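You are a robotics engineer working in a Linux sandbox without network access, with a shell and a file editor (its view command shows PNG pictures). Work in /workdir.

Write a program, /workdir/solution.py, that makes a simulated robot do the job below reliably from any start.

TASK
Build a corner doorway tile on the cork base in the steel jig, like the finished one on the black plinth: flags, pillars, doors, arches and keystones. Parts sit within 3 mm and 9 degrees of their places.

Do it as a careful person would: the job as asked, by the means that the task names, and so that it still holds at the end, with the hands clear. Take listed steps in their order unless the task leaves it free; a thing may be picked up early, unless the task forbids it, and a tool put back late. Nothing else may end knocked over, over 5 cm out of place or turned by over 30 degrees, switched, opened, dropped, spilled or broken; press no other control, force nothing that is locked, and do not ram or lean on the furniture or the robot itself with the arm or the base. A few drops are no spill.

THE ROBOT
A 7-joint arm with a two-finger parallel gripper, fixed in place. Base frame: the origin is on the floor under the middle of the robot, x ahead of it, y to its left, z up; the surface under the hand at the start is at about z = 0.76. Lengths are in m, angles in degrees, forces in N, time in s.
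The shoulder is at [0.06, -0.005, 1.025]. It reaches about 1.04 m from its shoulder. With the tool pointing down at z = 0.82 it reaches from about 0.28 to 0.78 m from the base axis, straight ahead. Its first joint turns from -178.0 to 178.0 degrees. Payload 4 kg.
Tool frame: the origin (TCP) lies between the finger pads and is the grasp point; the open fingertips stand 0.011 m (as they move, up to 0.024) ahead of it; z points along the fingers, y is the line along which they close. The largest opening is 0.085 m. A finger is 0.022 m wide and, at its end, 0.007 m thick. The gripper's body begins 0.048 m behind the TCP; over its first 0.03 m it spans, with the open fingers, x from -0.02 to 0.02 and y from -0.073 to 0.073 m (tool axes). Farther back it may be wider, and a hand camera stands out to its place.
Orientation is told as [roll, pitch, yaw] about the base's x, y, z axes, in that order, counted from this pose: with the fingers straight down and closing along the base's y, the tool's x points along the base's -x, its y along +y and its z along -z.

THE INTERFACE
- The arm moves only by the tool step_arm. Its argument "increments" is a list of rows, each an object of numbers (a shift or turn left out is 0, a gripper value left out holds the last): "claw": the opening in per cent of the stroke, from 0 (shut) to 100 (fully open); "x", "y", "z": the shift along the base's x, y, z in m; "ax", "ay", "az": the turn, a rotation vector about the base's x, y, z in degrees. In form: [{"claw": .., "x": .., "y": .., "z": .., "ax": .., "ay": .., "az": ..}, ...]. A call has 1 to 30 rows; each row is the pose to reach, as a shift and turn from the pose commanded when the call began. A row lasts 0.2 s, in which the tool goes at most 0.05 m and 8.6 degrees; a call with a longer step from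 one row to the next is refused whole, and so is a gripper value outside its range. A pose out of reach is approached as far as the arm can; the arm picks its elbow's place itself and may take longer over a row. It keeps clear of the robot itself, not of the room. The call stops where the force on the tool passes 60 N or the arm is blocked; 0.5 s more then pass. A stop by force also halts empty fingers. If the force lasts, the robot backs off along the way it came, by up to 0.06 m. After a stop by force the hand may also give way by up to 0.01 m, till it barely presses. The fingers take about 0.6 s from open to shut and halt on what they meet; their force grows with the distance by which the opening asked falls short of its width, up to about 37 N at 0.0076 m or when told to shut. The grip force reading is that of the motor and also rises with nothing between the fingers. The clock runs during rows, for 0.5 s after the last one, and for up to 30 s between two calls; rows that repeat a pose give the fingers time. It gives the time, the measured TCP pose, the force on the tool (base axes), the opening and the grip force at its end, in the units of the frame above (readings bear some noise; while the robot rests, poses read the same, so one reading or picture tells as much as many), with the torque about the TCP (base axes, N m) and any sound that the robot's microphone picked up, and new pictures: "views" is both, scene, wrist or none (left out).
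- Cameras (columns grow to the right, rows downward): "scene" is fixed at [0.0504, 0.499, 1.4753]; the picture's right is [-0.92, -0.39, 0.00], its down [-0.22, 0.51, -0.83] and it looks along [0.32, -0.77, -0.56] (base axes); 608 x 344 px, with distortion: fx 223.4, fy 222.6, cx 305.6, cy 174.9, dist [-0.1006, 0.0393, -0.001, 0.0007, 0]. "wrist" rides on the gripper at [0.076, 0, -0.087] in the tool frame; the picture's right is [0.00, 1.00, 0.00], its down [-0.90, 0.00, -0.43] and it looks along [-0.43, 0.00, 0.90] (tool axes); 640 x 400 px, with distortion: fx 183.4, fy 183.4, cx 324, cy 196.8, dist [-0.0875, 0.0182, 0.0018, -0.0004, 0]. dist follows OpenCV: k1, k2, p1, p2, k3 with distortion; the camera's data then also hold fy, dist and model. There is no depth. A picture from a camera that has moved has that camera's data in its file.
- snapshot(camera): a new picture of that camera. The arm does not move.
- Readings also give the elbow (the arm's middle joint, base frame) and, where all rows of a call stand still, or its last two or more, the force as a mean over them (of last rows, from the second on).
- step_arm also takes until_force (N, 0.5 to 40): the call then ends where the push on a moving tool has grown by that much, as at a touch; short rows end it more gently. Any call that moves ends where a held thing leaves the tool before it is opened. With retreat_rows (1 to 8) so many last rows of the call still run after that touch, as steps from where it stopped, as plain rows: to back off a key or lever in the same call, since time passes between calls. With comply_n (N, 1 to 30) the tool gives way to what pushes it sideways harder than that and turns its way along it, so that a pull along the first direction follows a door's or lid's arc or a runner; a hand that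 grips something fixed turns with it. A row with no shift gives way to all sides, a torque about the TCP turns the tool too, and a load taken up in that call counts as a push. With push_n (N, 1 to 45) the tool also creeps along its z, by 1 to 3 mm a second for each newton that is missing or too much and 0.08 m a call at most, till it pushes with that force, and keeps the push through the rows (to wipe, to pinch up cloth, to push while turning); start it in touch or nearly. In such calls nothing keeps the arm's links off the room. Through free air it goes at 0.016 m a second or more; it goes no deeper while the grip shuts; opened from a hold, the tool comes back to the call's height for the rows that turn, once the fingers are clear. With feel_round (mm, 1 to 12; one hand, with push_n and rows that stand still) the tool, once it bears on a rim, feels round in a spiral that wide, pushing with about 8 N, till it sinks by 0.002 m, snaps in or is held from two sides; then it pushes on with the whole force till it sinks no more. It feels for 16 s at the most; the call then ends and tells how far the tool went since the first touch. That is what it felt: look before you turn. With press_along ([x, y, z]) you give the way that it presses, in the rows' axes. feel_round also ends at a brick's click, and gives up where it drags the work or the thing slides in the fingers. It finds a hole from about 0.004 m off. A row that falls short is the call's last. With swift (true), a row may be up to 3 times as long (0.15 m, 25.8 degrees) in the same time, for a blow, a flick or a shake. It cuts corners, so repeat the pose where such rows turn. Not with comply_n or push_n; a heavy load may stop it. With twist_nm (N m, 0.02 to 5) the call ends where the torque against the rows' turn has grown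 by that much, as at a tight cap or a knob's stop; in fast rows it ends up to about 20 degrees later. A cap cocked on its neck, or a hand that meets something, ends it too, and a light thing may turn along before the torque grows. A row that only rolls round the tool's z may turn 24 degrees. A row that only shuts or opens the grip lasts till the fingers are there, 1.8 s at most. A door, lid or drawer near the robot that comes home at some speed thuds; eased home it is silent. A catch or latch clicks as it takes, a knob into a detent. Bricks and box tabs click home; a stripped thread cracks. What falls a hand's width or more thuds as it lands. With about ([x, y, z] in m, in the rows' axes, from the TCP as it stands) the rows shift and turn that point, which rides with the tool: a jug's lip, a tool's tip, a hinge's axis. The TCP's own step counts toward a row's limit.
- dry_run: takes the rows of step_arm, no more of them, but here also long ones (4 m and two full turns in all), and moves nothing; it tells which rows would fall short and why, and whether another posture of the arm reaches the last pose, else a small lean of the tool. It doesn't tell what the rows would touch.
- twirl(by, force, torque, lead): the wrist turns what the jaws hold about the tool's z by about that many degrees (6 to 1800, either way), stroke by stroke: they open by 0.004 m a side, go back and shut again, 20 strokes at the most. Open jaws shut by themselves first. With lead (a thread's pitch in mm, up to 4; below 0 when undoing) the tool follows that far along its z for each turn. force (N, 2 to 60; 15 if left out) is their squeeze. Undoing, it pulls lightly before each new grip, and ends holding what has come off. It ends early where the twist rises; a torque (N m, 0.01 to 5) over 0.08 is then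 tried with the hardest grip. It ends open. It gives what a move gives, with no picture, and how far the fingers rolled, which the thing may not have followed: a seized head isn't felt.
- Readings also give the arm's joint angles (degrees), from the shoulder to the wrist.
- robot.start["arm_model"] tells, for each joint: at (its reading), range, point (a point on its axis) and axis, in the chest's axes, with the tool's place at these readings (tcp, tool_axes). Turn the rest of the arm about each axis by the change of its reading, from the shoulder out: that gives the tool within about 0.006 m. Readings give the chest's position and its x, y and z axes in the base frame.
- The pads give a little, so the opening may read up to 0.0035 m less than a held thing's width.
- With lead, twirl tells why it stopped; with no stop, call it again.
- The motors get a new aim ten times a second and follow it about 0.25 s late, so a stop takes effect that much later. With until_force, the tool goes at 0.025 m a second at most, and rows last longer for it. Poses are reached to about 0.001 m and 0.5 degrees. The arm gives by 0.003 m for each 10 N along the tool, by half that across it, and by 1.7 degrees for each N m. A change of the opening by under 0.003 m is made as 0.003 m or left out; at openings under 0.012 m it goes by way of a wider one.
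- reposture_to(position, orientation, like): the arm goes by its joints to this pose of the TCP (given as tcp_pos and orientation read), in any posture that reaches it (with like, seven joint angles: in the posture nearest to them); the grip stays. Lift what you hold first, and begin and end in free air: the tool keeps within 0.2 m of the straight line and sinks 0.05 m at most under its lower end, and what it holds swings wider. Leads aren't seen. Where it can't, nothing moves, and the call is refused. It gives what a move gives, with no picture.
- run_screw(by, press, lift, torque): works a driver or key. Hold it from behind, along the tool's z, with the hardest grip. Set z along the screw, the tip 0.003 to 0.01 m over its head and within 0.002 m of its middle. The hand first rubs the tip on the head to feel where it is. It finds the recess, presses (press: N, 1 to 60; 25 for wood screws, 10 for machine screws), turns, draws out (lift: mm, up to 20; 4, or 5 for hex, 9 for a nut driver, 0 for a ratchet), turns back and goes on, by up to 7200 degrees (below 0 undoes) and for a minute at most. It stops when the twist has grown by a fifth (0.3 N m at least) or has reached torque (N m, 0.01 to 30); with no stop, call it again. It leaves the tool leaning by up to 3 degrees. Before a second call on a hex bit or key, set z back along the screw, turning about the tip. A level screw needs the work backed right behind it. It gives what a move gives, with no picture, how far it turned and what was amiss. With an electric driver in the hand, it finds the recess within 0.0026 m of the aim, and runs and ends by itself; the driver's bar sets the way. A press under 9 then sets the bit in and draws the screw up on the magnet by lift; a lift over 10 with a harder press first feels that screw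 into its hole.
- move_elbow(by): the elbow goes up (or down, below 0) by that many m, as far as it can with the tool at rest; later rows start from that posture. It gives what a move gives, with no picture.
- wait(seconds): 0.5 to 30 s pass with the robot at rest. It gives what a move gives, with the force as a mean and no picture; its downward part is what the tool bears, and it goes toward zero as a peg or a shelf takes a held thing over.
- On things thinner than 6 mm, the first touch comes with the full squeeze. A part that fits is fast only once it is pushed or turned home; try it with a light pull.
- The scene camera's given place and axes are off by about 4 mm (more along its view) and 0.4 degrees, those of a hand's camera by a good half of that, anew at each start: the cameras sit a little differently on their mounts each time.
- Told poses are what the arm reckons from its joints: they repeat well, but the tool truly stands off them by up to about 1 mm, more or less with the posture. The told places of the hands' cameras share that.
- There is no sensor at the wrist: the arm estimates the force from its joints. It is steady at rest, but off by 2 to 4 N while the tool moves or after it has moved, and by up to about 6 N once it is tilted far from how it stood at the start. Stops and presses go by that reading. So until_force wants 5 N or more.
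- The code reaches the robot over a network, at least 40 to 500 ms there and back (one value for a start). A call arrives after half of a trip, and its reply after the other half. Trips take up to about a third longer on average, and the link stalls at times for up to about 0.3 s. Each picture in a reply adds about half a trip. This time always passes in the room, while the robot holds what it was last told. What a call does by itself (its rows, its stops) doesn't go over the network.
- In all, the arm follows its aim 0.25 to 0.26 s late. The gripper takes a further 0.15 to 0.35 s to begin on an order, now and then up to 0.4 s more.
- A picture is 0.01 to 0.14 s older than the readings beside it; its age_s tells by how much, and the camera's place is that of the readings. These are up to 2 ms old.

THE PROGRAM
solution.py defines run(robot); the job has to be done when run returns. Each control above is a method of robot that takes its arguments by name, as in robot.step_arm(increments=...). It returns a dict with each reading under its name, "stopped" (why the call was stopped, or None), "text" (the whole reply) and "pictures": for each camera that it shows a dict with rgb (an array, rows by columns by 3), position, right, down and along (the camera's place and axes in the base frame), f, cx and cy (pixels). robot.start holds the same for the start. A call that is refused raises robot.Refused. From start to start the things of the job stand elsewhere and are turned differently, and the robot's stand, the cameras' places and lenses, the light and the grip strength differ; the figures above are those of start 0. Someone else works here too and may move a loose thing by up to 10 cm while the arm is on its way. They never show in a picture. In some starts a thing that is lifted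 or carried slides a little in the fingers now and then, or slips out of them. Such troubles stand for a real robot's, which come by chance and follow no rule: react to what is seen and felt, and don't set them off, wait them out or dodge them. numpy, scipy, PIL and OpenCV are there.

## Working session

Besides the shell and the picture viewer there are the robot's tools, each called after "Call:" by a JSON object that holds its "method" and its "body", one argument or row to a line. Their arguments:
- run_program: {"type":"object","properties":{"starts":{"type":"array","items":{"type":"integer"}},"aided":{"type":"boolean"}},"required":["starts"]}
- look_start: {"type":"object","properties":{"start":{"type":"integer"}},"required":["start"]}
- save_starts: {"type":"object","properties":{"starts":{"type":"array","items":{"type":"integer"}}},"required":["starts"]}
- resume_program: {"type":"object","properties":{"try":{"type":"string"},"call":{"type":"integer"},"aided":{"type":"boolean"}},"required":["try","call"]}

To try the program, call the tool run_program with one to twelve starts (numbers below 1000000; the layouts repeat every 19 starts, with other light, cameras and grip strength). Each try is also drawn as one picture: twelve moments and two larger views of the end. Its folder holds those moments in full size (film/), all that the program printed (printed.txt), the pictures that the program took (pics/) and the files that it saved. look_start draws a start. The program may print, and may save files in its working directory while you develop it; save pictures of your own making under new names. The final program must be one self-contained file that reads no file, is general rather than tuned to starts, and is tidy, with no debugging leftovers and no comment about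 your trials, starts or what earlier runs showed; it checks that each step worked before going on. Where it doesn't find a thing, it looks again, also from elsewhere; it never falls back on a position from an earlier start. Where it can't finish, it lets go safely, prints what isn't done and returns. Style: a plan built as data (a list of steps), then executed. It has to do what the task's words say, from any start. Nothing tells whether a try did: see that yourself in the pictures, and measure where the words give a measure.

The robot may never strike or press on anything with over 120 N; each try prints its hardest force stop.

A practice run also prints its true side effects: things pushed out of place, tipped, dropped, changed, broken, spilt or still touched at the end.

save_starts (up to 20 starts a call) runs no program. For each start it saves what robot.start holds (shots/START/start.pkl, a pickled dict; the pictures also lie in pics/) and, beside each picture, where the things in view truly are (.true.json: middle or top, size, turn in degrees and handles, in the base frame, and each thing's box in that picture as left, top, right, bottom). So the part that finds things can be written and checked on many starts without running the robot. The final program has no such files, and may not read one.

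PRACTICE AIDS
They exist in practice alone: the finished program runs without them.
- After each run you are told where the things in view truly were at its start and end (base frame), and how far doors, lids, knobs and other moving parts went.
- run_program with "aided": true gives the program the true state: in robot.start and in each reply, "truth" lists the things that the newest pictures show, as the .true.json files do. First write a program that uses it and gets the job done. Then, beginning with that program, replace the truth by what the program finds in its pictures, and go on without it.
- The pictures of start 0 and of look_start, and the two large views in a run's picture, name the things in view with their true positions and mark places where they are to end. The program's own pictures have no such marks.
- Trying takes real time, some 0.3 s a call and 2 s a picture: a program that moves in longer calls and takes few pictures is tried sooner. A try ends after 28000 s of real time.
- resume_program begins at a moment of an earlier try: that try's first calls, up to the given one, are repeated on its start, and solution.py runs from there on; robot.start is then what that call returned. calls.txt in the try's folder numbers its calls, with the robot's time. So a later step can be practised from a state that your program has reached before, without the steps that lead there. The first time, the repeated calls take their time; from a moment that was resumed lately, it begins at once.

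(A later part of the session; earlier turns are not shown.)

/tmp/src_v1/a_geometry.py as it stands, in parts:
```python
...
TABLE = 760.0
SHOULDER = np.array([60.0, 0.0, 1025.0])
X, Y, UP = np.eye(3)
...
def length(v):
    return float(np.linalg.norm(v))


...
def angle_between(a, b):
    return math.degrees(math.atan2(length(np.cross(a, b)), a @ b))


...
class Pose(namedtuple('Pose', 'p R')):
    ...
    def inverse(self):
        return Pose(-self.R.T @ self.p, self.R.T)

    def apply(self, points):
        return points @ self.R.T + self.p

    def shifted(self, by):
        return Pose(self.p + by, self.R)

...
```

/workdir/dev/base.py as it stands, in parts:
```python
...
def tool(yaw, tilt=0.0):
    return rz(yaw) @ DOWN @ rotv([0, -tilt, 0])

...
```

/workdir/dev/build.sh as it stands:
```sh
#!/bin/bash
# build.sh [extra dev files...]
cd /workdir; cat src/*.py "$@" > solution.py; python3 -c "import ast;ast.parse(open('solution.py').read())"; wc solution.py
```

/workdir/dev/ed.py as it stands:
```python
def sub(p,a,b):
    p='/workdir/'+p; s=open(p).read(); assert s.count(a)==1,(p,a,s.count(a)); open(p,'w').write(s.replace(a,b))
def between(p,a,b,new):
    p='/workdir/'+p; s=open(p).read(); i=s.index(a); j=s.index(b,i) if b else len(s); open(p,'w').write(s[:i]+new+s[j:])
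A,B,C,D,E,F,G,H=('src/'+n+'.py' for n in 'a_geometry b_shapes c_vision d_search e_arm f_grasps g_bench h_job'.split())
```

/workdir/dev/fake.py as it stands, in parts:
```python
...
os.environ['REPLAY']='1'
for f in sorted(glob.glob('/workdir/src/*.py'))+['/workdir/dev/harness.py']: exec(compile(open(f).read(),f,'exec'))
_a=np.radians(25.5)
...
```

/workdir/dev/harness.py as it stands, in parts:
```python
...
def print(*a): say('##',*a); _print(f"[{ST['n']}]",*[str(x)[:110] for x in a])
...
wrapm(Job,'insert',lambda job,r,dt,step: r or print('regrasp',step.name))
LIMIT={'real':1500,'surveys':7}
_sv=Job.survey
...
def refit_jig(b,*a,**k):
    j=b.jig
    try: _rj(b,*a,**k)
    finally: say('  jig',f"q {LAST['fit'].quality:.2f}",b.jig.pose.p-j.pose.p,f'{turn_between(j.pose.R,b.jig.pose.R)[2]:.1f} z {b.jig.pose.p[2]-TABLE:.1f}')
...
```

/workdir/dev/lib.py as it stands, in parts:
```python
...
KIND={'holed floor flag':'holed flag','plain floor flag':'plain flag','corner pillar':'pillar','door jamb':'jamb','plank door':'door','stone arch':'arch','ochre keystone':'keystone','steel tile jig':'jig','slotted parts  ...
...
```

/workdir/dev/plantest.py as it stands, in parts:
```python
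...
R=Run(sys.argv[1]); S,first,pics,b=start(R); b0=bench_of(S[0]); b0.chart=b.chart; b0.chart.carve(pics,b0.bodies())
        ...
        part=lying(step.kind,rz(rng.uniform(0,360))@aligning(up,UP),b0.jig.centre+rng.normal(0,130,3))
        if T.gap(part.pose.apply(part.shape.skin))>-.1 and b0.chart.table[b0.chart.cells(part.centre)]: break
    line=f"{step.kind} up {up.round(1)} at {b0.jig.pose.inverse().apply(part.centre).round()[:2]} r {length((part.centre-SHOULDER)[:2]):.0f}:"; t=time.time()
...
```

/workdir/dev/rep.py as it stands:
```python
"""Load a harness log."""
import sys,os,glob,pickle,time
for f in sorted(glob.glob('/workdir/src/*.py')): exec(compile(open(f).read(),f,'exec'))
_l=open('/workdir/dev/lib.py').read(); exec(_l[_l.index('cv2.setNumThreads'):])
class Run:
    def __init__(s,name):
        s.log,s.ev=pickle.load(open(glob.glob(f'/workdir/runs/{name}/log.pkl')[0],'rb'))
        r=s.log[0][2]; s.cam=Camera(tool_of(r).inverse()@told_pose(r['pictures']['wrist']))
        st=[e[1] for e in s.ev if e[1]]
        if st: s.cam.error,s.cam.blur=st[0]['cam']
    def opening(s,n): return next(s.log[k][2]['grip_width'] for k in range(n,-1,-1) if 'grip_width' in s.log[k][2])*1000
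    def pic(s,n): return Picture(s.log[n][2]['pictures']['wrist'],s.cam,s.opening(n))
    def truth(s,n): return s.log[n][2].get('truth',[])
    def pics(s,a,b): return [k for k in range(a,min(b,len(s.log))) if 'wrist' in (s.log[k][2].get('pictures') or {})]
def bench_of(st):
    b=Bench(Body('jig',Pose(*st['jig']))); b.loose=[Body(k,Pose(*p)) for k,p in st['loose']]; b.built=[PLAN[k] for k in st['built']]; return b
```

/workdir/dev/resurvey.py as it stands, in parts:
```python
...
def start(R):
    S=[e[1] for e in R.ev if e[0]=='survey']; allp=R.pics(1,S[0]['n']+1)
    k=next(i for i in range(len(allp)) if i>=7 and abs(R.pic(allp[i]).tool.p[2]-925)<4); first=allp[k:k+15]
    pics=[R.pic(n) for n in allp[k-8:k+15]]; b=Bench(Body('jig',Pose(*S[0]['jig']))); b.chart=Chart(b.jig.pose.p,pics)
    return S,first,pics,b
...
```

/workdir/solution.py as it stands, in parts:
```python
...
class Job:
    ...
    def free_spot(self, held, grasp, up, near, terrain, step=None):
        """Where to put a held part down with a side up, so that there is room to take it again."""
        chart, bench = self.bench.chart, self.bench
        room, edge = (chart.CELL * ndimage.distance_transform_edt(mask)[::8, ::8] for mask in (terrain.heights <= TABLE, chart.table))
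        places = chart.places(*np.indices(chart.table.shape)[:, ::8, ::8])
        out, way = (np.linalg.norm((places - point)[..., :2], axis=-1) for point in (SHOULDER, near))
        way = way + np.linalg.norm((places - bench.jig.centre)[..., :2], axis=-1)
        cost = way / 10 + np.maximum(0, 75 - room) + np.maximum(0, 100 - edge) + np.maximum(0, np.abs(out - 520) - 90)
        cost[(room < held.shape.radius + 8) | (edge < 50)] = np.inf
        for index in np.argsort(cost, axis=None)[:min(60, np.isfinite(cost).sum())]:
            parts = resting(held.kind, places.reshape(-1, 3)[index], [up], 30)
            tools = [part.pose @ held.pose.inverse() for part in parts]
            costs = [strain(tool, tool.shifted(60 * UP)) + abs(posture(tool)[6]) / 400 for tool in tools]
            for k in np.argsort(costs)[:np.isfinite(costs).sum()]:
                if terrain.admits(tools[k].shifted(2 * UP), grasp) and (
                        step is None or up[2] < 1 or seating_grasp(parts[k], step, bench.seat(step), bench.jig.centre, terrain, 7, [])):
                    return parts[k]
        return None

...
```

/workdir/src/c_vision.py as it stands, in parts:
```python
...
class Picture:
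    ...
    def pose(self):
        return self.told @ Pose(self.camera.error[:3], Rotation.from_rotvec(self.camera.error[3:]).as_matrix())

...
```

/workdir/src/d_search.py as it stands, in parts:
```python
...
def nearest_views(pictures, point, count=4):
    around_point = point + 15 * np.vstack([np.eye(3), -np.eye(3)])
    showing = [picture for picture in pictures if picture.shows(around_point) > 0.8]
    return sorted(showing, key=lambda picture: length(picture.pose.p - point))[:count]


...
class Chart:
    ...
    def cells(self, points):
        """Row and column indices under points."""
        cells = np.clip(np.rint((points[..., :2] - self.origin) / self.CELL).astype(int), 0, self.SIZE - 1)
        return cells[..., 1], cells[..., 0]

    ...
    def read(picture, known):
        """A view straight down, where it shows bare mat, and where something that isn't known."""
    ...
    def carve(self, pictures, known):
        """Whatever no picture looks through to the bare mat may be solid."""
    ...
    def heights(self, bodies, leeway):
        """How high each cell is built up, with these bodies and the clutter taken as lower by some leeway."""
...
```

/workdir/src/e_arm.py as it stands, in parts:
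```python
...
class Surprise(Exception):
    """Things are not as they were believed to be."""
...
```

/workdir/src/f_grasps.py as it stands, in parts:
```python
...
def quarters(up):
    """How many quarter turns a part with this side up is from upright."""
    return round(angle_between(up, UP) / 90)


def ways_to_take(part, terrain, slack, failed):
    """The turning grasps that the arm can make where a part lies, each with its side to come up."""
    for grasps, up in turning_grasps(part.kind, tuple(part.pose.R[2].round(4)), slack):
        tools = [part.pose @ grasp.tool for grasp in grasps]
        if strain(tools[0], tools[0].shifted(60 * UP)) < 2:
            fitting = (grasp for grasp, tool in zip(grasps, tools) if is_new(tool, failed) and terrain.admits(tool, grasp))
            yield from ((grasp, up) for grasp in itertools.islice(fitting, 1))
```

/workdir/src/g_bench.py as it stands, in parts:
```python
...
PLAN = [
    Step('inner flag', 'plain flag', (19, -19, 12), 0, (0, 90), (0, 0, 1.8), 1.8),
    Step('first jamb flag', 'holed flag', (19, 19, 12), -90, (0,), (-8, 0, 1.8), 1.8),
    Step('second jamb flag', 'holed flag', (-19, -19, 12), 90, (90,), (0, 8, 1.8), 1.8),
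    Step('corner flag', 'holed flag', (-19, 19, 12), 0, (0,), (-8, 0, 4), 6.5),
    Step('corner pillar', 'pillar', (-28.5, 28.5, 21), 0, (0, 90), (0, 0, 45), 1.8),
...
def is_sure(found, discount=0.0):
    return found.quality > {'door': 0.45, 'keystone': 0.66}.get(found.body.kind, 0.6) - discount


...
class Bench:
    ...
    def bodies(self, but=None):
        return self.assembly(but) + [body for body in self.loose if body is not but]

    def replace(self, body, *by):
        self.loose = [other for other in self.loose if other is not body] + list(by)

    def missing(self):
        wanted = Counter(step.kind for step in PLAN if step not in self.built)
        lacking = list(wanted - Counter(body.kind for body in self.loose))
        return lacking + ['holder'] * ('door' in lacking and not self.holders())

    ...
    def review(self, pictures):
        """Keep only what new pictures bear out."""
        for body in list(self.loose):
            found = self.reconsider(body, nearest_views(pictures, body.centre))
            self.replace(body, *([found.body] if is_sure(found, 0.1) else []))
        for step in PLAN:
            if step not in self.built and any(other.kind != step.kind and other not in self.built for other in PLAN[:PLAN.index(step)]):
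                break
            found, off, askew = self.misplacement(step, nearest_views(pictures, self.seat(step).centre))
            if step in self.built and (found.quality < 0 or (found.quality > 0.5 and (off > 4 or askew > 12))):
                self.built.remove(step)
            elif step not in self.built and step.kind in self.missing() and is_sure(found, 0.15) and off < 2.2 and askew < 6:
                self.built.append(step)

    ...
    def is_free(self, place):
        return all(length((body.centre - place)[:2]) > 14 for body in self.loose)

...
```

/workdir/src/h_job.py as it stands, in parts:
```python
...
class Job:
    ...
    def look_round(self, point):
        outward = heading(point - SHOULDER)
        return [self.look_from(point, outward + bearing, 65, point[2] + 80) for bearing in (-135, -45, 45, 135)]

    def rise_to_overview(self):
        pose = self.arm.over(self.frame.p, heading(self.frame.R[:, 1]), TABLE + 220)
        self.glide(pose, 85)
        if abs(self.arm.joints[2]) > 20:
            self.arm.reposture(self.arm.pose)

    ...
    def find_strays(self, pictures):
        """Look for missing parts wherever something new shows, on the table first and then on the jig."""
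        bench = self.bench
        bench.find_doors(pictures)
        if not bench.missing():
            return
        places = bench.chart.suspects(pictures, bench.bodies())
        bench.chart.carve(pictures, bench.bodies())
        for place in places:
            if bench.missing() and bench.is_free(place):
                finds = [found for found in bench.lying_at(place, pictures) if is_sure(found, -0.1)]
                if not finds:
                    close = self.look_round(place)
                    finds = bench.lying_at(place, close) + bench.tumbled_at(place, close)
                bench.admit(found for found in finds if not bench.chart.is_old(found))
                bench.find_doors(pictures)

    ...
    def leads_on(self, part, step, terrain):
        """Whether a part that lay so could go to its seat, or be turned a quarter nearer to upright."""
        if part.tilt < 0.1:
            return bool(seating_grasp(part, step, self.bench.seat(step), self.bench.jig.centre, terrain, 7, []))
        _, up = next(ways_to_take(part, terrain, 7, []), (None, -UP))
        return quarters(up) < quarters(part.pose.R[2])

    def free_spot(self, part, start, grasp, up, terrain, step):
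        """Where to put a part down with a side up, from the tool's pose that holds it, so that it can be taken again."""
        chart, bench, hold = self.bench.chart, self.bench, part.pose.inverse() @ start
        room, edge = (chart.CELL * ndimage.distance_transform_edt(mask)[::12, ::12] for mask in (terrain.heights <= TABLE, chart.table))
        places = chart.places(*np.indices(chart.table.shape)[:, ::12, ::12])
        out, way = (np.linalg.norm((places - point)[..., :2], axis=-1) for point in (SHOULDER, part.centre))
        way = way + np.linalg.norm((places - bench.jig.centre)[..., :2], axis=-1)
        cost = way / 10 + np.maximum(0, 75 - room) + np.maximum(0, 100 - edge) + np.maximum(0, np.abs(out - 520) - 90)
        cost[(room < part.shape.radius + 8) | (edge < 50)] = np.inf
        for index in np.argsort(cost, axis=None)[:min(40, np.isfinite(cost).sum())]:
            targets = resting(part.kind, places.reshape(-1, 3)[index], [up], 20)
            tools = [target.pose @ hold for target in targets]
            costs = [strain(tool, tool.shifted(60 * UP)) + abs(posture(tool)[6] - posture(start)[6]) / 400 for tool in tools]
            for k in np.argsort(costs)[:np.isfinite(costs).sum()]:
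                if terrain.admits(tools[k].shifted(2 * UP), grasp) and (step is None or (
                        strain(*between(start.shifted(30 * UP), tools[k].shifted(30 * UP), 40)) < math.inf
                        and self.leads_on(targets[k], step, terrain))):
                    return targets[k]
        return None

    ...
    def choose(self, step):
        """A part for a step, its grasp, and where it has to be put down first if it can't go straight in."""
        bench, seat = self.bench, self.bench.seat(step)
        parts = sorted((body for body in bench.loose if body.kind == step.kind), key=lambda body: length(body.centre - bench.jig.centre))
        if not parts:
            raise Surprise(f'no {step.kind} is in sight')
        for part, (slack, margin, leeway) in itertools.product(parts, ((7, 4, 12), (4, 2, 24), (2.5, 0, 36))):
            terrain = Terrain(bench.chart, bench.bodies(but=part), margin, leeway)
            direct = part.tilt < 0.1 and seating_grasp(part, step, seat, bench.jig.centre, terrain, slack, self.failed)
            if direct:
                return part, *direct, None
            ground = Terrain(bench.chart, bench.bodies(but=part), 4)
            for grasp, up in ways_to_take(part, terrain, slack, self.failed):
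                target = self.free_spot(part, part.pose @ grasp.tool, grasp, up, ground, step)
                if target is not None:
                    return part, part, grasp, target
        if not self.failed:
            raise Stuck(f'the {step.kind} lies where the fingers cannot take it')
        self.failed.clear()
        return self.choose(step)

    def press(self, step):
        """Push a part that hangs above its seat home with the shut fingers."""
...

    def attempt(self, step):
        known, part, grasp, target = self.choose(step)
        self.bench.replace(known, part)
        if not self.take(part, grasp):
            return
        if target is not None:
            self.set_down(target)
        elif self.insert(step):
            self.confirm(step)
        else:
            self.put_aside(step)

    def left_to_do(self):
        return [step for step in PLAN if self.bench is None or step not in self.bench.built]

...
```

```bash
cd /workdir; cat > /tmp/e1.py <<'EOF'
exec(open('/workdir/dev/ed.py').read())
sub(F,'''def ways_to_take(part, terrain, slack, failed):''','''def ways_to_take(part, terrain, slack, failed, most_strain=2):''')
sub(F,'''tools[0].shifted(60 * UP)) < 2:''','''tools[0].shifted(60 * UP)) < most_strain:''')
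between(H,'        _, up = next(ways_to_take','    def free_spot','''        nearer = itertools.takewhile(lambda way: quarters(way[1]) < quarters(part.pose.R[2]), ways_to_take(part, terrain, 7, []))
        return any(angle_between(grasp.tool.R[:, 2], -up) < 63 for grasp, up in nearer)

''')
sub(H,'''ways_to_take(part, terrain, slack, self.failed):''','''ways_to_take(part, terrain, slack, self.failed, 14 / slack):''')
sub(H,'''[::12, ::12] for mask''','''[::15, ::15] for mask''')
sub(H,'''[:, ::12, ::12])''','''[:, ::15, ::15])''')
sub(H,'''min(40, np.isfinite''','''min(60, np.isfinite''')
sub('dev/plantest.py','>-.1 and','>-.6 and')
EOF
python3 /tmp/e1.py; export OMP_NUM_THREADS=1 OPENBLAS_NUM_THREADS=1
(timeout 400 python3 dev/plantest.py 014_start202 3 > /tmp/p1.txt 2>&1 &  timeout 400 python3 dev/plantest.py 014_start107 2 > /tmp/p2.txt 2>&1; wait); cat /tmp/p1.txt /tmp/p2.txt | cut -c1-250
```

```text
plain flag up [0. 0. 1.] at [158.  36.] r 475: [0/0 w36 s7 -> [0. 0. 1.]] seat(7) 0s
plain flag up [ 1. -0. -0.] at [ -66. -110.] r 354: [30/30 w36 s7 -> [1. 0. 0.]] [40/50 w36 s7 -> [0. 0. 1.]] seat(7) 2s
plain flag up [-0.  1. -0.] at [-227. -129.] r 432: [0/0 w36 s7 -> [0. 1. 0.]] [40/50 w36 s7 -> [0. 0. 1.]] seat(7) 1s
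plain flag up [-0. -0. -1.] at [-84. 121.] r 577: [20/70 w36 s7 -> [0. 1. 0.]] [20/70 w36 s7 -> [0. 0. 1.]] seat(7) 4s
plain flag up [-0. -1. -0.] at [83. 95.] r 527: [10/10 w7 s7 -> [ 0. -1.  0.]] [40/50 w36 s7 -> [0. 0. 1.]] seat(7) 3s
plain flag up [-1. -0. -0.] at [  19. -149.] r 290: [40/50 w36 s7 -> [0. 0. 1.]] seat(7) 0s
holed flag up [0. 0. 1.] at [290. 107.] r 579: seat(7) 0s
holed flag up [ 1. -0. -0.] at [-137.   72.] r 549: [0/0 w7 s7 -> [1. 0. 0.]] [40/50 w36 s7 -> [0. 0. 1.]] seat(7) 0s
holed flag up [-0.  1. -0.] at [ 160. -158.] r 286: [20/70 w36 s7 -> [0. 0. 1.]] seat(7) 0s
holed flag up [-0. -0. -1.] at [-247. -130.] r 445: [20/70 w36 s7 -> [1. 0. 0.]] [40/50 w36 s7 -> [0. 0. 1.]] seat(7) 1s
holed flag up [-0. -1. -0.] at [117. -81.] r 354: [10/10 w36 s7 -> [ 0. -1.  0.]] [40/50 w36 s7 -> [0. 0. 1.]] seat(7) 1s
holed flag up [-1. -0. -0.] at [150.  22.] r 460: [20/70 w36 s7 -> [0. 0. 1.]] seat(7) 0s
pillar up [0. 0. 1.] at [74. 29.] r 461: seat(7) 0s
pillar up [ 1. -0. -0.] at [-126.  -30.] r 452: [50/40 w18 s7 -> [0. 0. 1.]] seat(7) 1s
pillar up [-0.  1. -0.] at [-134.   15.] r 496: [40/50 w18 s7 -> [0. 0. 1.]] seat(7) 0s
pillar up [-0. -0. -1.] at [-293.  104.] r 653: [40/50 w18 s7 -> [0. 1. 0.]] [20/70 w18 s7 -> [0. 0. 1.]] seat(7) 1s
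pillar up [-0. -1. -0.] at [  96. -123.] r 311: [40/50 w18 s7 -> [0. 0. 1.]] seat(7) 0s
pillar up [-1. -0. -0.] at [-220.  -14.] r 514: [10/10 w75 s7 -> [-1.  0.  0.]] [40/50 w18 s7 -> [0. 0. 1.]] seat(7) 2s
jamb up [0. 0. 1.] at [108.  85.] r 518: seat(7) 0s
jamb up [ 1. -0. -0.] at [  57. -170.] r 264: [20/70 w18 s7 -> [0. 0. 1.]] seat(7) 0s
jamb up [-0.  1. -0.] at [-195.  227.] r 715: [20/20 w56 s7 -> [0. 1. 0.]] [40/50 w18 s7 -> [0. 0. 1.]] seat(7) 1s
jamb up [-0. -1. -0.] at [-142.  -39.] r 452: [0/0 w18 s7 -> [ 0. -1.  0.]] [40/50 w18 s7 -> [0. 0. 1.]] seat(7) 1s
jamb up [-1. -0. -0.] at [-33. -99.] r 352: [40/50 w18 s7 -> [0. 0. 1.]] seat(7) 1s
door up [0. 0. 1.] at [-143.  -76.] r 420: seat(7) 0s
door up [ 1. -0. -0.] at [-84. -99.] r 371: [0/0 w59 s7 -> [1. 0. 0.]] [30/60 w6 s7 -> [0. 0. 1.]] seat(7) 7s
door up [-0.  1. -0.] at [ -13. -130.] r 317: [10/10 w44 s7 -> [0. 1. 0.]] [20/70 w44 s7 -> [0. 0. 1.]] seat(7) 1s
door up [-0. -1. -0.] at [ -79. -194.] r 287: [40/50 w44 s7 -> [0. 0. 1.]] seat(7) 0s
door up [-1. -0. -0.] at [115.  54.] r 488: [30/60 w6 s7 -> [0. 0. 1.]] seat(7) 1s
arch up [0. 0. 1.] at [127.   2.] r 438: seat(7) 0s
arch up [-0.  1. -0.] at [ -74. -124.] r 345: [0/0 w60 s7 -> [0. 1. 0.]] [40/50 w60 s7 -> [0. 0. 1.]] seat(7) 2s
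arch up [-0. -0. -1.] at [121.  52.] r 487: [30/60 w18 s7 -> [-1.  0.  0.]] [40/50 w18 s7 -> [0. 0. 1.]] seat(7) 1s
arch up [-0. -1. -0.] at [167.  78.] r 518: [0/0 w60 s7 -> [ 0. -1.  0.]] [40/50 w60 s7 -> [0. 0. 1.]] seat(7) 1s
arch up [-1. -0. -0.] at [-159.  116.] r 599: [20/70 w18 s7 -> [0. 0. 1.]] seat(7) 0s
keystone up [0. 0. 1.] at [-155.  -26.] r 470: seat(7) 0s
keystone up [ 1.  -0.   0.2] at [-122.   15.] r 491: [0/0 w20 s7 -> [1.  0.  0.2]] [50/30 w20 s7 -> [0. 0. 1.]] seat(7) 1s
keystone up [-0.  1. -0.] at [-211.  -24.] r 501: [30/30 w16 s7 -> [0. 1. 0.]] [30/60 w17 s7 -> [0. 0. 1.]] seat(7) 1s
keystone up [-0. -0. -1.] at [-114.  -77.] r 404: [0/0 w20 s7 -> [ 0.  0. -1.]] [30/70 w20 s7 -> [1.  0.  0.2]] [50/30 w20 s7 -> [0. 0. 1.]] seat(7) 1s
keystone up [-0. -1. -0.] at [ 90. 113.] r 546: [20/70 w17 s7 -> [0. 0. 1.]] seat(7) 0s
keystone up [-1.  -0.   0.2] at [ 94. 195.] r 628: [0/0 w20 s7 -> [-1.   0.   0.2]] [30/50 w20 s7 -> [0. 0. 1.]] seat(7) 1s
plain flag up [0. 0. 1.] at [ 86. -10.] r 422: [20/20 w36 s7 -> [0. 0. 1.]] seat(7) 1s
plain flag up [ 1. -0. -0.] at [-75. 135.] r 588: [20/70 w36 s7 -> [0. 0. 1.]] seat(7) 0s
plain flag up [-0.  1. -0.] at [ -39. -141.] r 314: [10/10 w36 s7 -> [0. 1. 0.]] [40/50 w36 s7 -> [0. 0. 1.]] seat(7) 5s
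plain flag up [-0. -0. -1.] at [-261. -117.] r 463: [20/70 w36 s7 -> [1. 0. 0.]] [40/50 w36 s7 -> [0. 0. 1.]] seat(7) 1s
plain flag up [-0. -1. -0.] at [-86.  47.] r 507: [20/70 w36 s7 -> [0. 0. 1.]] seat(7) 0s
plain flag up [-1. -0. -0.] at [-95. 236.] r 690: STUCK 3s
holed flag up [0. 0. 1.] at [-67. 111.] r 562: seat(7) 0s
holed flag up [ 1. -0. -0.] at [-199.    9.] r 521: [40/50 w36 s7 -> [0. 0. 1.]] seat(7) 0s
holed flag up [-0.  1. -0.] at [239.  42.] r 502: [0/0 w7 s7 -> [0. 1. 0.]] [40/50 w36 s7 -> [0. 0. 1.]] seat(7) 0s
holed flag up [-0. -0. -1.] at [-146. -132.] r 374: [40/50 w36 s7 -> [1. 0. 0.]] [40/50 w36 s7 -> [0. 0. 1.]] seat(7) 0s
holed flag up [-0. -1. -0.] at [ -19. -145.] r 303: [10/10 w7 s7 -> [ 0. -1.  0.]] [40/50 w36 s7 -> [0. 0. 1.]] seat(7) 1s
holed flag up [-1. -0. -0.] at [96. 71.] r 504: [0/0 w7 s7 -> [-1.  0.  0.]] [20/70 w36 s7 -> [0. 0. 1.]] seat(7) 1s
pillar up [0. 0. 1.] at [ 97. -57.] r 376: seat(7) 0s
pillar up [ 1. -0. -0.] at [-255.  197.] r 712: [50/50 w18 s7 -> [1. 0. 0.]] [50/40 w18 s7 -> [0. 0. 1.]] seat(7) 1s
pillar up [-0.  1. -0.] at [   7. -185.] r 257: [40/50 w18 s7 -> [0. 0. 1.]] seat(7) 0s
pillar up [-0. -0. -1.] at [112. -11.] r 423: [40/50 w18 s7 -> [-1.  0.  0.]] [40/50 w18 s7 -> [0. 0. 1.]] seat(7) 2s
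pillar up [-0. -1. -0.] at [-129.    9.] r 487: [30/60 w18 s7 -> [0. 0. 1.]] seat(7) 1s
pillar up [-1. -0. -0.] at [ -15. -177.] r 271: [10/10 w75 s7 -> [-1.  0.  0.]] [30/60 w18 s7 -> [0. 0. 1.]] seat(7) 1s
jamb up [0. 0. 1.] at [105. 127.] r 561: seat(7) 0s
jamb up [ 1. -0. -0.] at [ -32. -139.] r 313: [20/70 w18 s7 -> [0. 0. 1.]] seat(7) 1s
jamb up [-0.  1. -0.] at [-102.   33.] r 499: [0/0 w18 s7 -> [0. 1. 0.]] [30/60 w18 s7 -> [0. 0. 1.]] seat(7) 10s
jamb up [-0. -1. -0.] at [ 97. -11.] r 422: [0/0 w18 s7 -> [ 0. -1.  0.]] [40/50 w18 s7 -> [0. 0. 1.]] seat(7) 1s
jamb up [-1. -0. -0.] at [  92. -173.] r 260: [20/70 w18 s7 -> [0. 0. 1.]] seat(7) 0s
door up [0. 0. 1.] at [138. -50.] r 387: seat(7) 0s
door up [ 1. -0. -0.] at [ -70. -196.] r 278: [30/60 w6 s7 -> [0. 0. 1.]] seat(7) 1s
door up [-0.  1. -0.] at [ 246. -105.] r 368: [20/70 w44 s7 -> [0. 0. 1.]] seat(7) 0s
door up [-0. -1. -0.] at [-101.   10.] r 477: [0/0 w44 s7 -> [ 0. -1.  0.]] [20/70 w44 s7 -> [0. 0. 1.]] seat(7) 1s
door up [-1. -0. -0.] at [-75. 172.] r 624: [20/20 w6 s7 -> [-1.  0.  0.]] [50/40 w6 s7 -> [0. 0. 1.]] seat(7) 4s
arch up [0. 0. 1.] at [115.  77.] r 510: seat(7) 0s
arch up [-0.  1. -0.] at [-82. 151.] r 605: [0/0 w60 s7 -> [0. 1. 0.]] [30/60 w60 s7 -> [0. 0. 1.]] seat(7) 6s
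arch up [-0. -0. -1.] at [ 209. -188.] r 278: [50/40 w18 s7 -> [-1.  0.  0.]] [30/60 w18 s7 -> [0. 0. 1.]] seat(7) 1s
arch up [-0. -1. -0.] at [-218. -111.] r 436: [0/0 w60 s7 -> [ 0. -1.  0.]] [50/40 w60 s7 -> [0. 0. 1.]] seat(7) 5s
arch up [-1. -0. -0.] at [ -68. -132.] r 334: [0/0 w18 s7 -> [-1.  0.  0.]] [30/60 w18 s7 -> [0. 0. 1.]] seat(7) 5s
keystone up [0. 0. 1.] at [-186.  141.] r 631: seat(7) 0s
keystone up [ 1.  -0.   0.2] at [77. 65.] r 497: [0/0 w20 s7 -> [1.  0.  0.2]] [30/50 w20 s7 -> [0. 0. 1.]] seat(7) 1s
keystone up [-0.  1. -0.] at [ -91. -157.] r 323: [10/10 w16 s7 -> [0. 1. 0.]] [50/40 w17 s7 -> [0. 0. 1.]] seat(7) 1s
keystone up [-0. -0. -1.] at [ 77. -80.] r 353: [10/10 w17 s7 -> [ 0.  0. -1.]] [30/70 w20 s7 -> [-1.   0.   0.2]] [50/30 w20 s7 -> [0. 0. 1.]] seat(7) 1s
keystone up [-0. -1. -0.] at [ -83. -156.] r 319: [30/60 w17 s7 -> [0. 0. 1.]] seat(7) 0s
keystone up [-1.  -0.   0.2] at [172. -66.] r 379: [0/0 w20 s7 -> [-1.   0.   0.2]] [30/50 w20 s7 -> [0. 0. 1.]] seat(7) 1s
```

```bash
cd /workdir; cat > /tmp/e1.py <<'EOF'
exec(open('/workdir/dev/ed.py').read())
sub(G,'''            self.replace(body, *([found.body] if is_sure(found, 0.1) else []))
        for step in PLAN:''','''            self.replace(body, *([found.body] if is_sure(found, 0.1) else []))
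        self.review_seats(pictures)

    def review_seats(self, pictures):
        for step in PLAN:''')
sub(H,'''        for place in places:
            if bench.missing() and bench.is_free(place):''','''        for place in places + [bench.jig.centre + 10 * UP]:
            if bench.missing() and bench.is_free(place):''')
sub(H,'''        self.failed.clear()
        self.rise_to_overview()''','''        self.failed.clear()
        if not self.left_to_do():
            return self.inspect()
        self.rise_to_overview()''')
sub(H,'''    def attempt(self, step):''','''    def inspect(self):
        """Look the finished tile over from all sides."""
        views = self.look_round(self.bench.jig.centre + 50 * UP)
        self.bench.refit_jig(views)
        self.bench.review_seats(views)
        if self.left_to_do():
            raise Surprise('a part has left its place')

    def attempt(self, step):''')
sub('dev/harness.py',"LIMIT={'real':1500,'surveys':7}","LIMIT={'real':1800,'surveys':8}")
EOF
python3 /tmp/e1.py; export OMP_NUM_THREADS=1 OPENBLAS_NUM_THREADS=1
(timeout 550 python3 dev/fake.py 107 > /tmp/p1.txt 2>&1 &  timeout 550 python3 dev/fake.py 100 2 6 > /tmp/p2.txt 2>&1; wait); cat /tmp/p1.txt /tmp/p2.txt | cut -c1-250; grep -E "HIT|LIMIT|==" /tmp/fake107.txt /tmp/fake100.txt | cut -c1-200; dev/build.sh dev/harness.py
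```

```text
[448] The tile is built.
calls 448 sim 382s real 129s cpu 128s feels 0
[85] first jamb flag: the held thing left the tool
[195] corner flag: the held thing left the tool
[480] Stopped: the keystone lies where the fingers cannot take it.
[481] Not done: second keystone
calls 481 sim 407s real 161s cpu 162s feels 0
/tmp/fake107.txt:[50 31s] == inner flag 0.0s at [-104.   73.    4.] r 537 up [0. 0. 1.] slack 7 direct
/tmp/fake107.txt:[76 55s] == first jamb flag 0.3s at [  37. -126.    4.] r 310 up [0. 0. 1.] slack 7 turn: close [1. 0. 0.] slants 10 10 -> up [0. 0. 1.] at [-127.  127.    4.]
/tmp/fake107.txt:[92 68s] == first jamb flag 0.1s at [-125. -115.    4.] r 377 up [0. 0. 1.] slack 7 turn: close [1. 0. 0.] slants 0 0 -> up [0. 0. 1.] at [-127.  -42.    4.]
/tmp/fake107.txt:[109 77s] == first jamb flag 0.0s at [-127.  -42.    4.] r 441 up [0. 0. 1.] slack 7 direct
/tmp/fake107.txt:[132 98s] == second jamb flag 0.0s at [-127.  127.    4.] r 596 up [0. 0. 1.] slack 7 direct
/tmp/fake107.txt:[156 118s] == corner flag 0.1s at [ 160. -131.    4.] r 312 up [0. 0. 1.] slack 7 turn: close [1. 0. 0.] slants 10 10 -> up [0. 0. 1.] at [339. -85.   4.]
/tmp/fake107.txt:[174 130s] == corner flag 0.0s at [339. -85.   4.] r 435 up [0. 0. 1.] slack 7 direct
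/tmp/fake107.txt:[190 145s] HIT holed flag [ 453.6 -245.3  798.5]
/tmp/fake107.txt:[199 151s] == corner pillar 0.0s at [ 107. -105.   38.] r 329 up [0. 0. 1.] slack 7 direct
/tmp/fake107.txt:[222 171s] == first jamb 0.0s at [-59. -93.  28.] r 366 up [0. 0. 1.] slack 7 direct
/tmp/fake107.txt:[245 193s] == second jamb 0.3s at [306.  -6.  28.] r 484 up [0. 0. 1.] slack 7 turn: close [-0. -1. -0.] slants 0 0 -> up [0. 0. 1.] at [339. -42.  28.]
/tmp/fake107.txt:[261 206s] == second jamb 0.0s at [339. -42.  28.] r 470 up [0. 0. 1.] slack 7 direct
/tmp/fake107.txt:[283 231s] == first door 0.0s at [217. -40.  35.] r 416 up [0. 0. 1.] slack 7 direct
/tmp/fake107.txt:[307 256s] == second door 0.0s at [226.   1.  35.] r 458 up [0. 0. 1.] slack 7 direct
/tmp/fake107.txt:[331 282s] == first arch 0.0s at [136.  -3.  14.] r 433 up [0. 0. 1.] slack 7 direct
/tmp/fake107.txt:[354 301s] == second arch 0.0s at [-194. -119.   13.] r 415 up [0. 0. 1.] slack 7 direct
/tmp/fake107.txt:[378 321s] == first keystone 0.3s at [-182.   -3.    8.] r 503 up [0. 0. 1.] slack 7 turn: close [1. 0. 0.] slants 0 0 -> up [0. 0. 1.] at [-170.   -0.    8.]
/tmp/fake107.txt:[394 334s] == first keystone 0.0s at [-170.   -0.    8.] r 499 up [0. 0. 1.] slack 7 direct
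/tmp/fake107.txt:[417 354s] == second keystone 0.0s at [-205.   90.    8.] r 595 up [0. 0. 1.] slack 7 direct
/tmp/fake100.txt:[50 30s] == inner flag 0.0s at [-154.   35.    4.] r 668 up [0. 0. 1.] slack 7 direct
/tmp/fake100.txt:[74 53s] == first jamb flag 0.0s at [-112.  -90.    4.] r 541 up [0. 0. 1.] slack 7 direct
/tmp/fake100.txt:[117 82s] == first jamb flag 0.9s at [-87. -85.  18.] r 531 up [ 0. -1.  0.] slack 7 turn: close [1. 0. 0.] slants 40 50 -> up [0. 0. 1.] at [-150.  -60.    4.]
/tmp/fake100.txt:[134 101s] == first jamb flag 0.0s at [-91. 118.   4.] r 710 up [0. 0. 1.] slack 7 direct
/tmp/fake100.txt:[158 121s] == second jamb flag 0.0s at [-150.  -60.    4.] r 588 up [0. 0. 1.] slack 7 direct
/tmp/fake100.txt:[183 139s] == corner flag 0.2s at [-187.  126.    4.] r 763 up [0. 0. 1.] slack 7 turn: close [-1. -0. -0.] slants 20 20 -> up [0. 0. 1.] at [-150.  -30.    4.]
/tmp/fake100.txt:[236 176s] == corner flag 0.4s at [-169.  196.   18.] r 815 up [ 0. -1.  0.] slack 7 turn: close [1. 0. 0.] slants 20 20 -> up [ 0. -1.  0.] at [-150.  -30.   18.]
/tmp/fake100.txt:[252 189s] == corner flag 0.2s at [-150.  -30.   18.] r 612 up [ 0. -1.  0.] slack 7 turn: close [1. 0. 0.] slants 40 50 -> up [0. 0. 1.] at [-150.  -30.    4.]
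/tmp/fake100.txt:[269 205s] == corner flag 0.0s at [-150.  -30.    4.] r 612 up [0. 0. 1.] slack 7 direct
/tmp/fake100.txt:[285 219s] HIT holed flag [ 296.8 -543.9  798.6]
/tmp/fake100.txt:[294 225s] == corner pillar 0.0s at [ 260. -120.   38.] r 408 up [0. 0. 1.] slack 7 direct
/tmp/fake100.txt:[317 247s] == first jamb 0.0s at [ 148. -150.   28.] r 380 up [0. 0. 1.] slack 7 direct
/tmp/fake100.txt:[340 268s] == second jamb 0.0s at [ 371. -164.   28.] r 395 up [0. 0. 1.] slack 7 direct
/tmp/fake100.txt:[364 295s] == first door 0.1s at [199. -48.  34.] r 477 up [0. 0. 1.] slack 7 direct
/tmp/fake100.txt:[387 319s] == second door 0.0s at [224. -15.  35.] r 510 up [0. 0. 1.] slack 7 direct
/tmp/fake100.txt:[410 346s] == first arch 0.0s at [  39. -124.   13.] r 436 up [0. 0. 1.] slack 7 direct
/tmp/fake100.txt:[433 365s] == second arch 0.0s at [ 200. -147.   13.] r 378 up [0. 0. 1.] slack 7 direct
/tmp/fake100.txt:[457 389s] == first keystone 0.0s at [ 110. -111.    8.] r 426 up [0. 0. 1.] slack 7 direct
 1813  9874 97883 solution.py
```

```bash
cd /workdir; export OMP_NUM_THREADS=1 OPENBLAS_NUM_THREADS=1; tail -12 /tmp/fake100.txt | cut -c1-250; cat > /tmp/t1.py <<'EOF'
LIB=1
exec(open('/workdir/dev/resurvey.py').read())
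R=Run('014_start100'); S,first,pics,b=start(R); b0=bench_of(S[0]); b0.chart=b.chart; b0.chart.carve(pics,b0.bodies())
print([j['range'] for j in R.log[0][2]['arm_model']['joints']] if 'joints' in R.log[0][2]['arm_model'] else R.log[0][2]['arm_model'])
for x in b0.loose: print(x.kind,b0.jig.pose.inverse().apply(x.centre).round(),length((x.centre-SHOULDER)[:2]))
job=Job.__new__(Job); job.bench=b0; job.failed=[]; base=list(b0.loose)
for k in [x for x in base if x.kind=='keystone']:
    b0.loose=[x for x in base if x.kind=='holder']+[k]; b0.built=PLAN[:12]
    try: print(job.choose(PLAN[12])[2:])
    except Stuck: print('stuck')
EOF
python3 /tmp/t1.py
```

```text
[463 394s]   examine q 0.96 moved [ 0.  -0.1  0. ] 0.0 
[467 396s]   took w 20.5 hold-nominal [ 0.  0. -0.]
[469 400s]   jig q 0.95 [-0.  -0.1 -0. ] 0.0 z -0.0
[469 400s]     id keystone q 0.92 g 803 [ -0.  28. 116.] [-0. -0.  1.]
[469 400s]   hold like [] [0. 0.] -0.0 to seat [-0.   0.1 22.8] 
[472 401s]   jig q 0.96 [-0.   0.1 -0.1] -0.1 z -0.2
[472 401s]     id keystone q 0.97 g 912 [-1. 29. 94.] [-0.1 -0.   1. ]
[472 401s]   hold like [] [0. 0.] 0.0 to seat [ 0.1 -0.1  0.2] 
[478 406s]   jig q 0.95 [ 0.  -0.1  0. ] 0.1 z -0.1
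[478 406s]   sits first keystone q 0.93 [-0.  -0.   0.2] 1.5 
[480 407s] ## Stopped: the keystone lies where the fingers cannot take it.
[481 407s] ## Not done: second keystone
{'at': [-74.04, 15.8, 1.66, 89.81, -0.45, 74.27, -104.15], 'range': [[-175.0, 175.0], [-126.0, 126.0], [-175.0, 175.0], [2.0, 145.0], [-175.0, 175.0], [-117.0, 117.0], [-175.0, 175.0]], 'point': [[0.06, 0.0, -0.1284], [0.0548, -0.0015, 0.0], [0.0644, -0.0583, 0.2024], [0.0864, -0.1118, 0.4048], [0.1419, -0.3048, 0.3487], [0.1672, -0.4036, 0.3202], [0.1674, -0.404, 0.1528]], 'axis': [[0.0, 0.0, 1.0], [0.9615, 0.2749, 0.0], [-0.0748, 0.2618, -0.9622], [0.9687, 0.248, -0.0079], [-0.2369, 0.9336, 0.269], [0.9693, 0.246, -0.0004], [-0.0002, 0.0022, 1.0]], 'slides': [False, False, False, False, False, False, False], 'tcp': [0.1674, -0.4043, 0.0107], 'tool_axes': [[-1.0, -0.0016, -0.0002], [-0.0016, 1.0, -0.0022], [0.0002, -0.0022, -1.0]]}
keystone [ 110. -111.    8.] 427.7314494353401
jamb [ 147. -150.   28.] 381.68918129696596
arch [  39. -123.   13.] 438.4441416415121
arch [ 200. -147.   13.] 379.64975104176233
holder [212. -31.   9.] 494.923956280584
pillar [ 260. -120.   38.] 409.30663242366813
holed flag [-112.  -90.    4.] 543.1039830086498
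jamb [ 371. -164.   28.] 396.37686362222234
plain flag [-154.   35.    4.] 669.7121458595207
holed flag [-91. 117.   4.] 711.3026858447547
keystone [-209.   67.    8.] 726.7022043815662
holed flag [-188.  125.    4.] 763.9559825913739
door [224. -15.  34.] 511.80134228687183
door [200. -48.  34.] 478.11314423241845
(Grasp(tool=Pose(p=array([ 0.  ,  0.  , 27.81]), R=array([[-1.,  0.,  0.],
       [ 0.,  1.,  0.],
       [ 0.,  0., -1.]])), width=20.400000000000002, slack=7), None)
(Grasp(tool=Pose(p=array([-6.86,  0.  , 28.64]), R=array([[-0.94,  0.  , -0.34],
       [ 0.  ,  1.  ,  0.  ],
       [ 0.34,  0.  , -0.94]])), width=20.4, slack=2.5), <__main__.Body object at 0x7f4f680edb50>)
```

```bash
cd /workdir; export OMP_NUM_THREADS=1 OPENBLAS_NUM_THREADS=1; cat dev/lib.py | tail -22; cat > /tmp/t1.py <<'EOF'
LIB=1
exec(open('/workdir/dev/resurvey.py').read())
R=Run('014_start100'); S,first,pics,b=start(R); b0=bench_of(S[0]); b0.chart=b.chart; b0.chart.carve(pics,b0.bodies())
H=b0.chart.heights(b0.bodies(),0)-TABLE
im=cv2.applyColorMap(np.uint8(np.clip(H*2,0,255)),cv2.COLORMAP_JET)[::-1]
k=[x for x in b0.loose if x.kind=='keystone'][1]
r,c=b0.chart.cells(k.centre); cv2.circle(im,(int(c),599-int(r)),8,(255,255,255),1)
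im=cv2.resize(im,None,fx=1.5,fy=1.5,interpolation=cv2.INTER_NEAREST)
v=nearest_views(pics,k.centre)[0].data['rgb'][...,::-1]
out=np.zeros((900,900+640,3),np.uint8); out[:,:900]=im; out[:400,900:]=v
cv2.imwrite('/tmp/a.png',out)
print({(t['name'],tuple(b0.jig.pose.inverse().apply(np.array(t['centre'])*1000).round().tolist()),tuple(t.get('size',()))) for n in first for t in R.truth(n) if t['name'] not in KIND})
EOF
python3 /tmp/t1.py
```

```text
def load(run):
    log=pickle.load(open(f'/workdir/runs/{run}/log.pkl','rb')); cam=Camera(MOUNT)
    for l in log: l['P']=Picture(l['pic'],cam,l['last']['grip_width']*1000)
    return log,cam
def show(crop,bodies,scale=3):
    layer=crop.draw(crop.behind,bodies); e=crop.expected(layer); r=crop.misfit(e); s=features(crop.seen)
    def col(f):
        y=np.exp(f[...,0]*.09)-.25; w=f[...,1]*.025; w=w/np.maximum(.1,1-2.5*np.abs(w))*(y+.25)-.14*y
        return np.clip(np.dstack([y-w*.6,y+w*.1,y+w*.5])*95,0,255).astype(np.uint8)
    rr=np.clip(128+np.dstack([r[...,0]-r[...,1],r[...,0],r[...,0]+r[...,1]])*22,0,255).astype(np.uint8)
    return cv2.resize(np.hstack([col(s)*crop.valid[...,None],col(e),rr]),None,fx=scale,fy=scale,interpolation=cv2.INTER_NEAREST)
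def tile(ims,cols,out='/tmp/a.png'):
    h=max(i.shape[0] for i in ims);w=max(i.shape[1] for i in ims)
    ims=[cv2.copyMakeBorder(i,0,h-i.shape[0],0,w-i.shape[1],0) for i in ims]
    while len(ims)%cols: ims.append(ims[0]*0)
    cv2.imwrite(out,np.vstack([np.hstack(ims[k:k+cols]) for k in range(0,len(ims),cols)]))
RUNS=['011_start100','011_start102','011_start105']+[f'012_start{k}' for k in (101,106,107,112,114,115)]

def load_tex():
    for k in ('plain flag','holed flag','pillar','jamb','arch','door'):
        skin,col,w=pickle.load(open(f'/workdir/data/tex_{k}.pkl','rb')); SHAPES[k].paint(col[cKDTree(skin).query(SHAPES[k].skin)[1]])
def truths(log): return [body_of(t) for t in {(t['name'],tuple(t['centre'])):t for l in log for t in l['truth'] if t['name'] in KIND}.values()]Traceback (most recent call last):
  File "/tmp/t1.py", line 7, in <module>
    r,c=b0.chart.cells(k.centre); cv2.circle(im,(int(c),599-int(r)),8,(255,255,255),1)
                                  ~~~~~~~~~~^^^^^^^^^^^^^^^^^^^^^^^^^^^^^^^^^^^^^^^^^^
cv2.error: OpenCV(4.12.0) :-1: error: (-5:Bad argument) in function 'circle'
> Overload resolution failed:
>  - Layout of the output array img is incompatible with cv::Mat
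>  - Expected Ptr<cv::UMat> for argument 'img'
```

View /tmp/a.png

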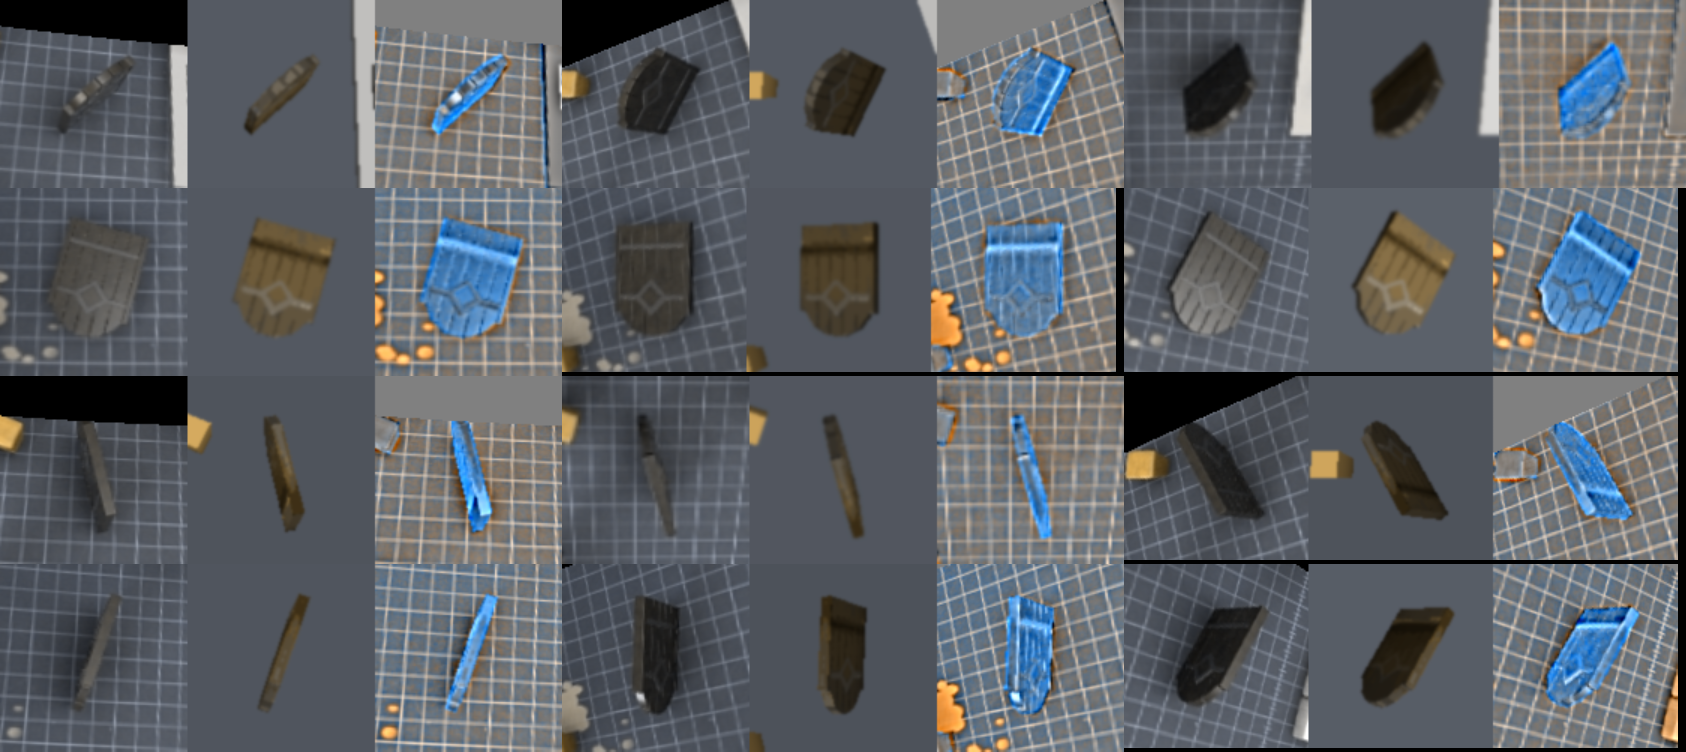

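```bash
cd /workdir; export OMP_NUM_THREADS=1 OPENBLAS_NUM_THREADS=1; sed -i 's/cv2.COLORMAP_JET)\[::-1\]/cv2.COLORMAP_JET)[::-1].copy()/' /tmp/t1.py; python3 /tmp/t1.py
```

```text
{('grey floor tile', (432.0, 104.0, 4.0), (0.051, 0.051, 0.009)), ('open tile box', (-378.0, 129.0, 17.0), (0.125, 0.125, 0.035)), ('stirring rod', (97.0, 189.0, 3.0), (0.25, 0.007, 0.007)), ('finished sample tile', (-303.0, -21.0, 58.0), (0.104, 0.104, 0.115)), ('rough plaster cast', (22.0, 134.0, 6.0), (0.102, 0.076, 0.013)), ('yellow stippling brush', (196.0, 176.0, 4.0), (0.185, 0.01, 0.01)), ('single doorway tile', (347.0, 104.0, 29.0), (0.051, 0.051, 0.059))}
```

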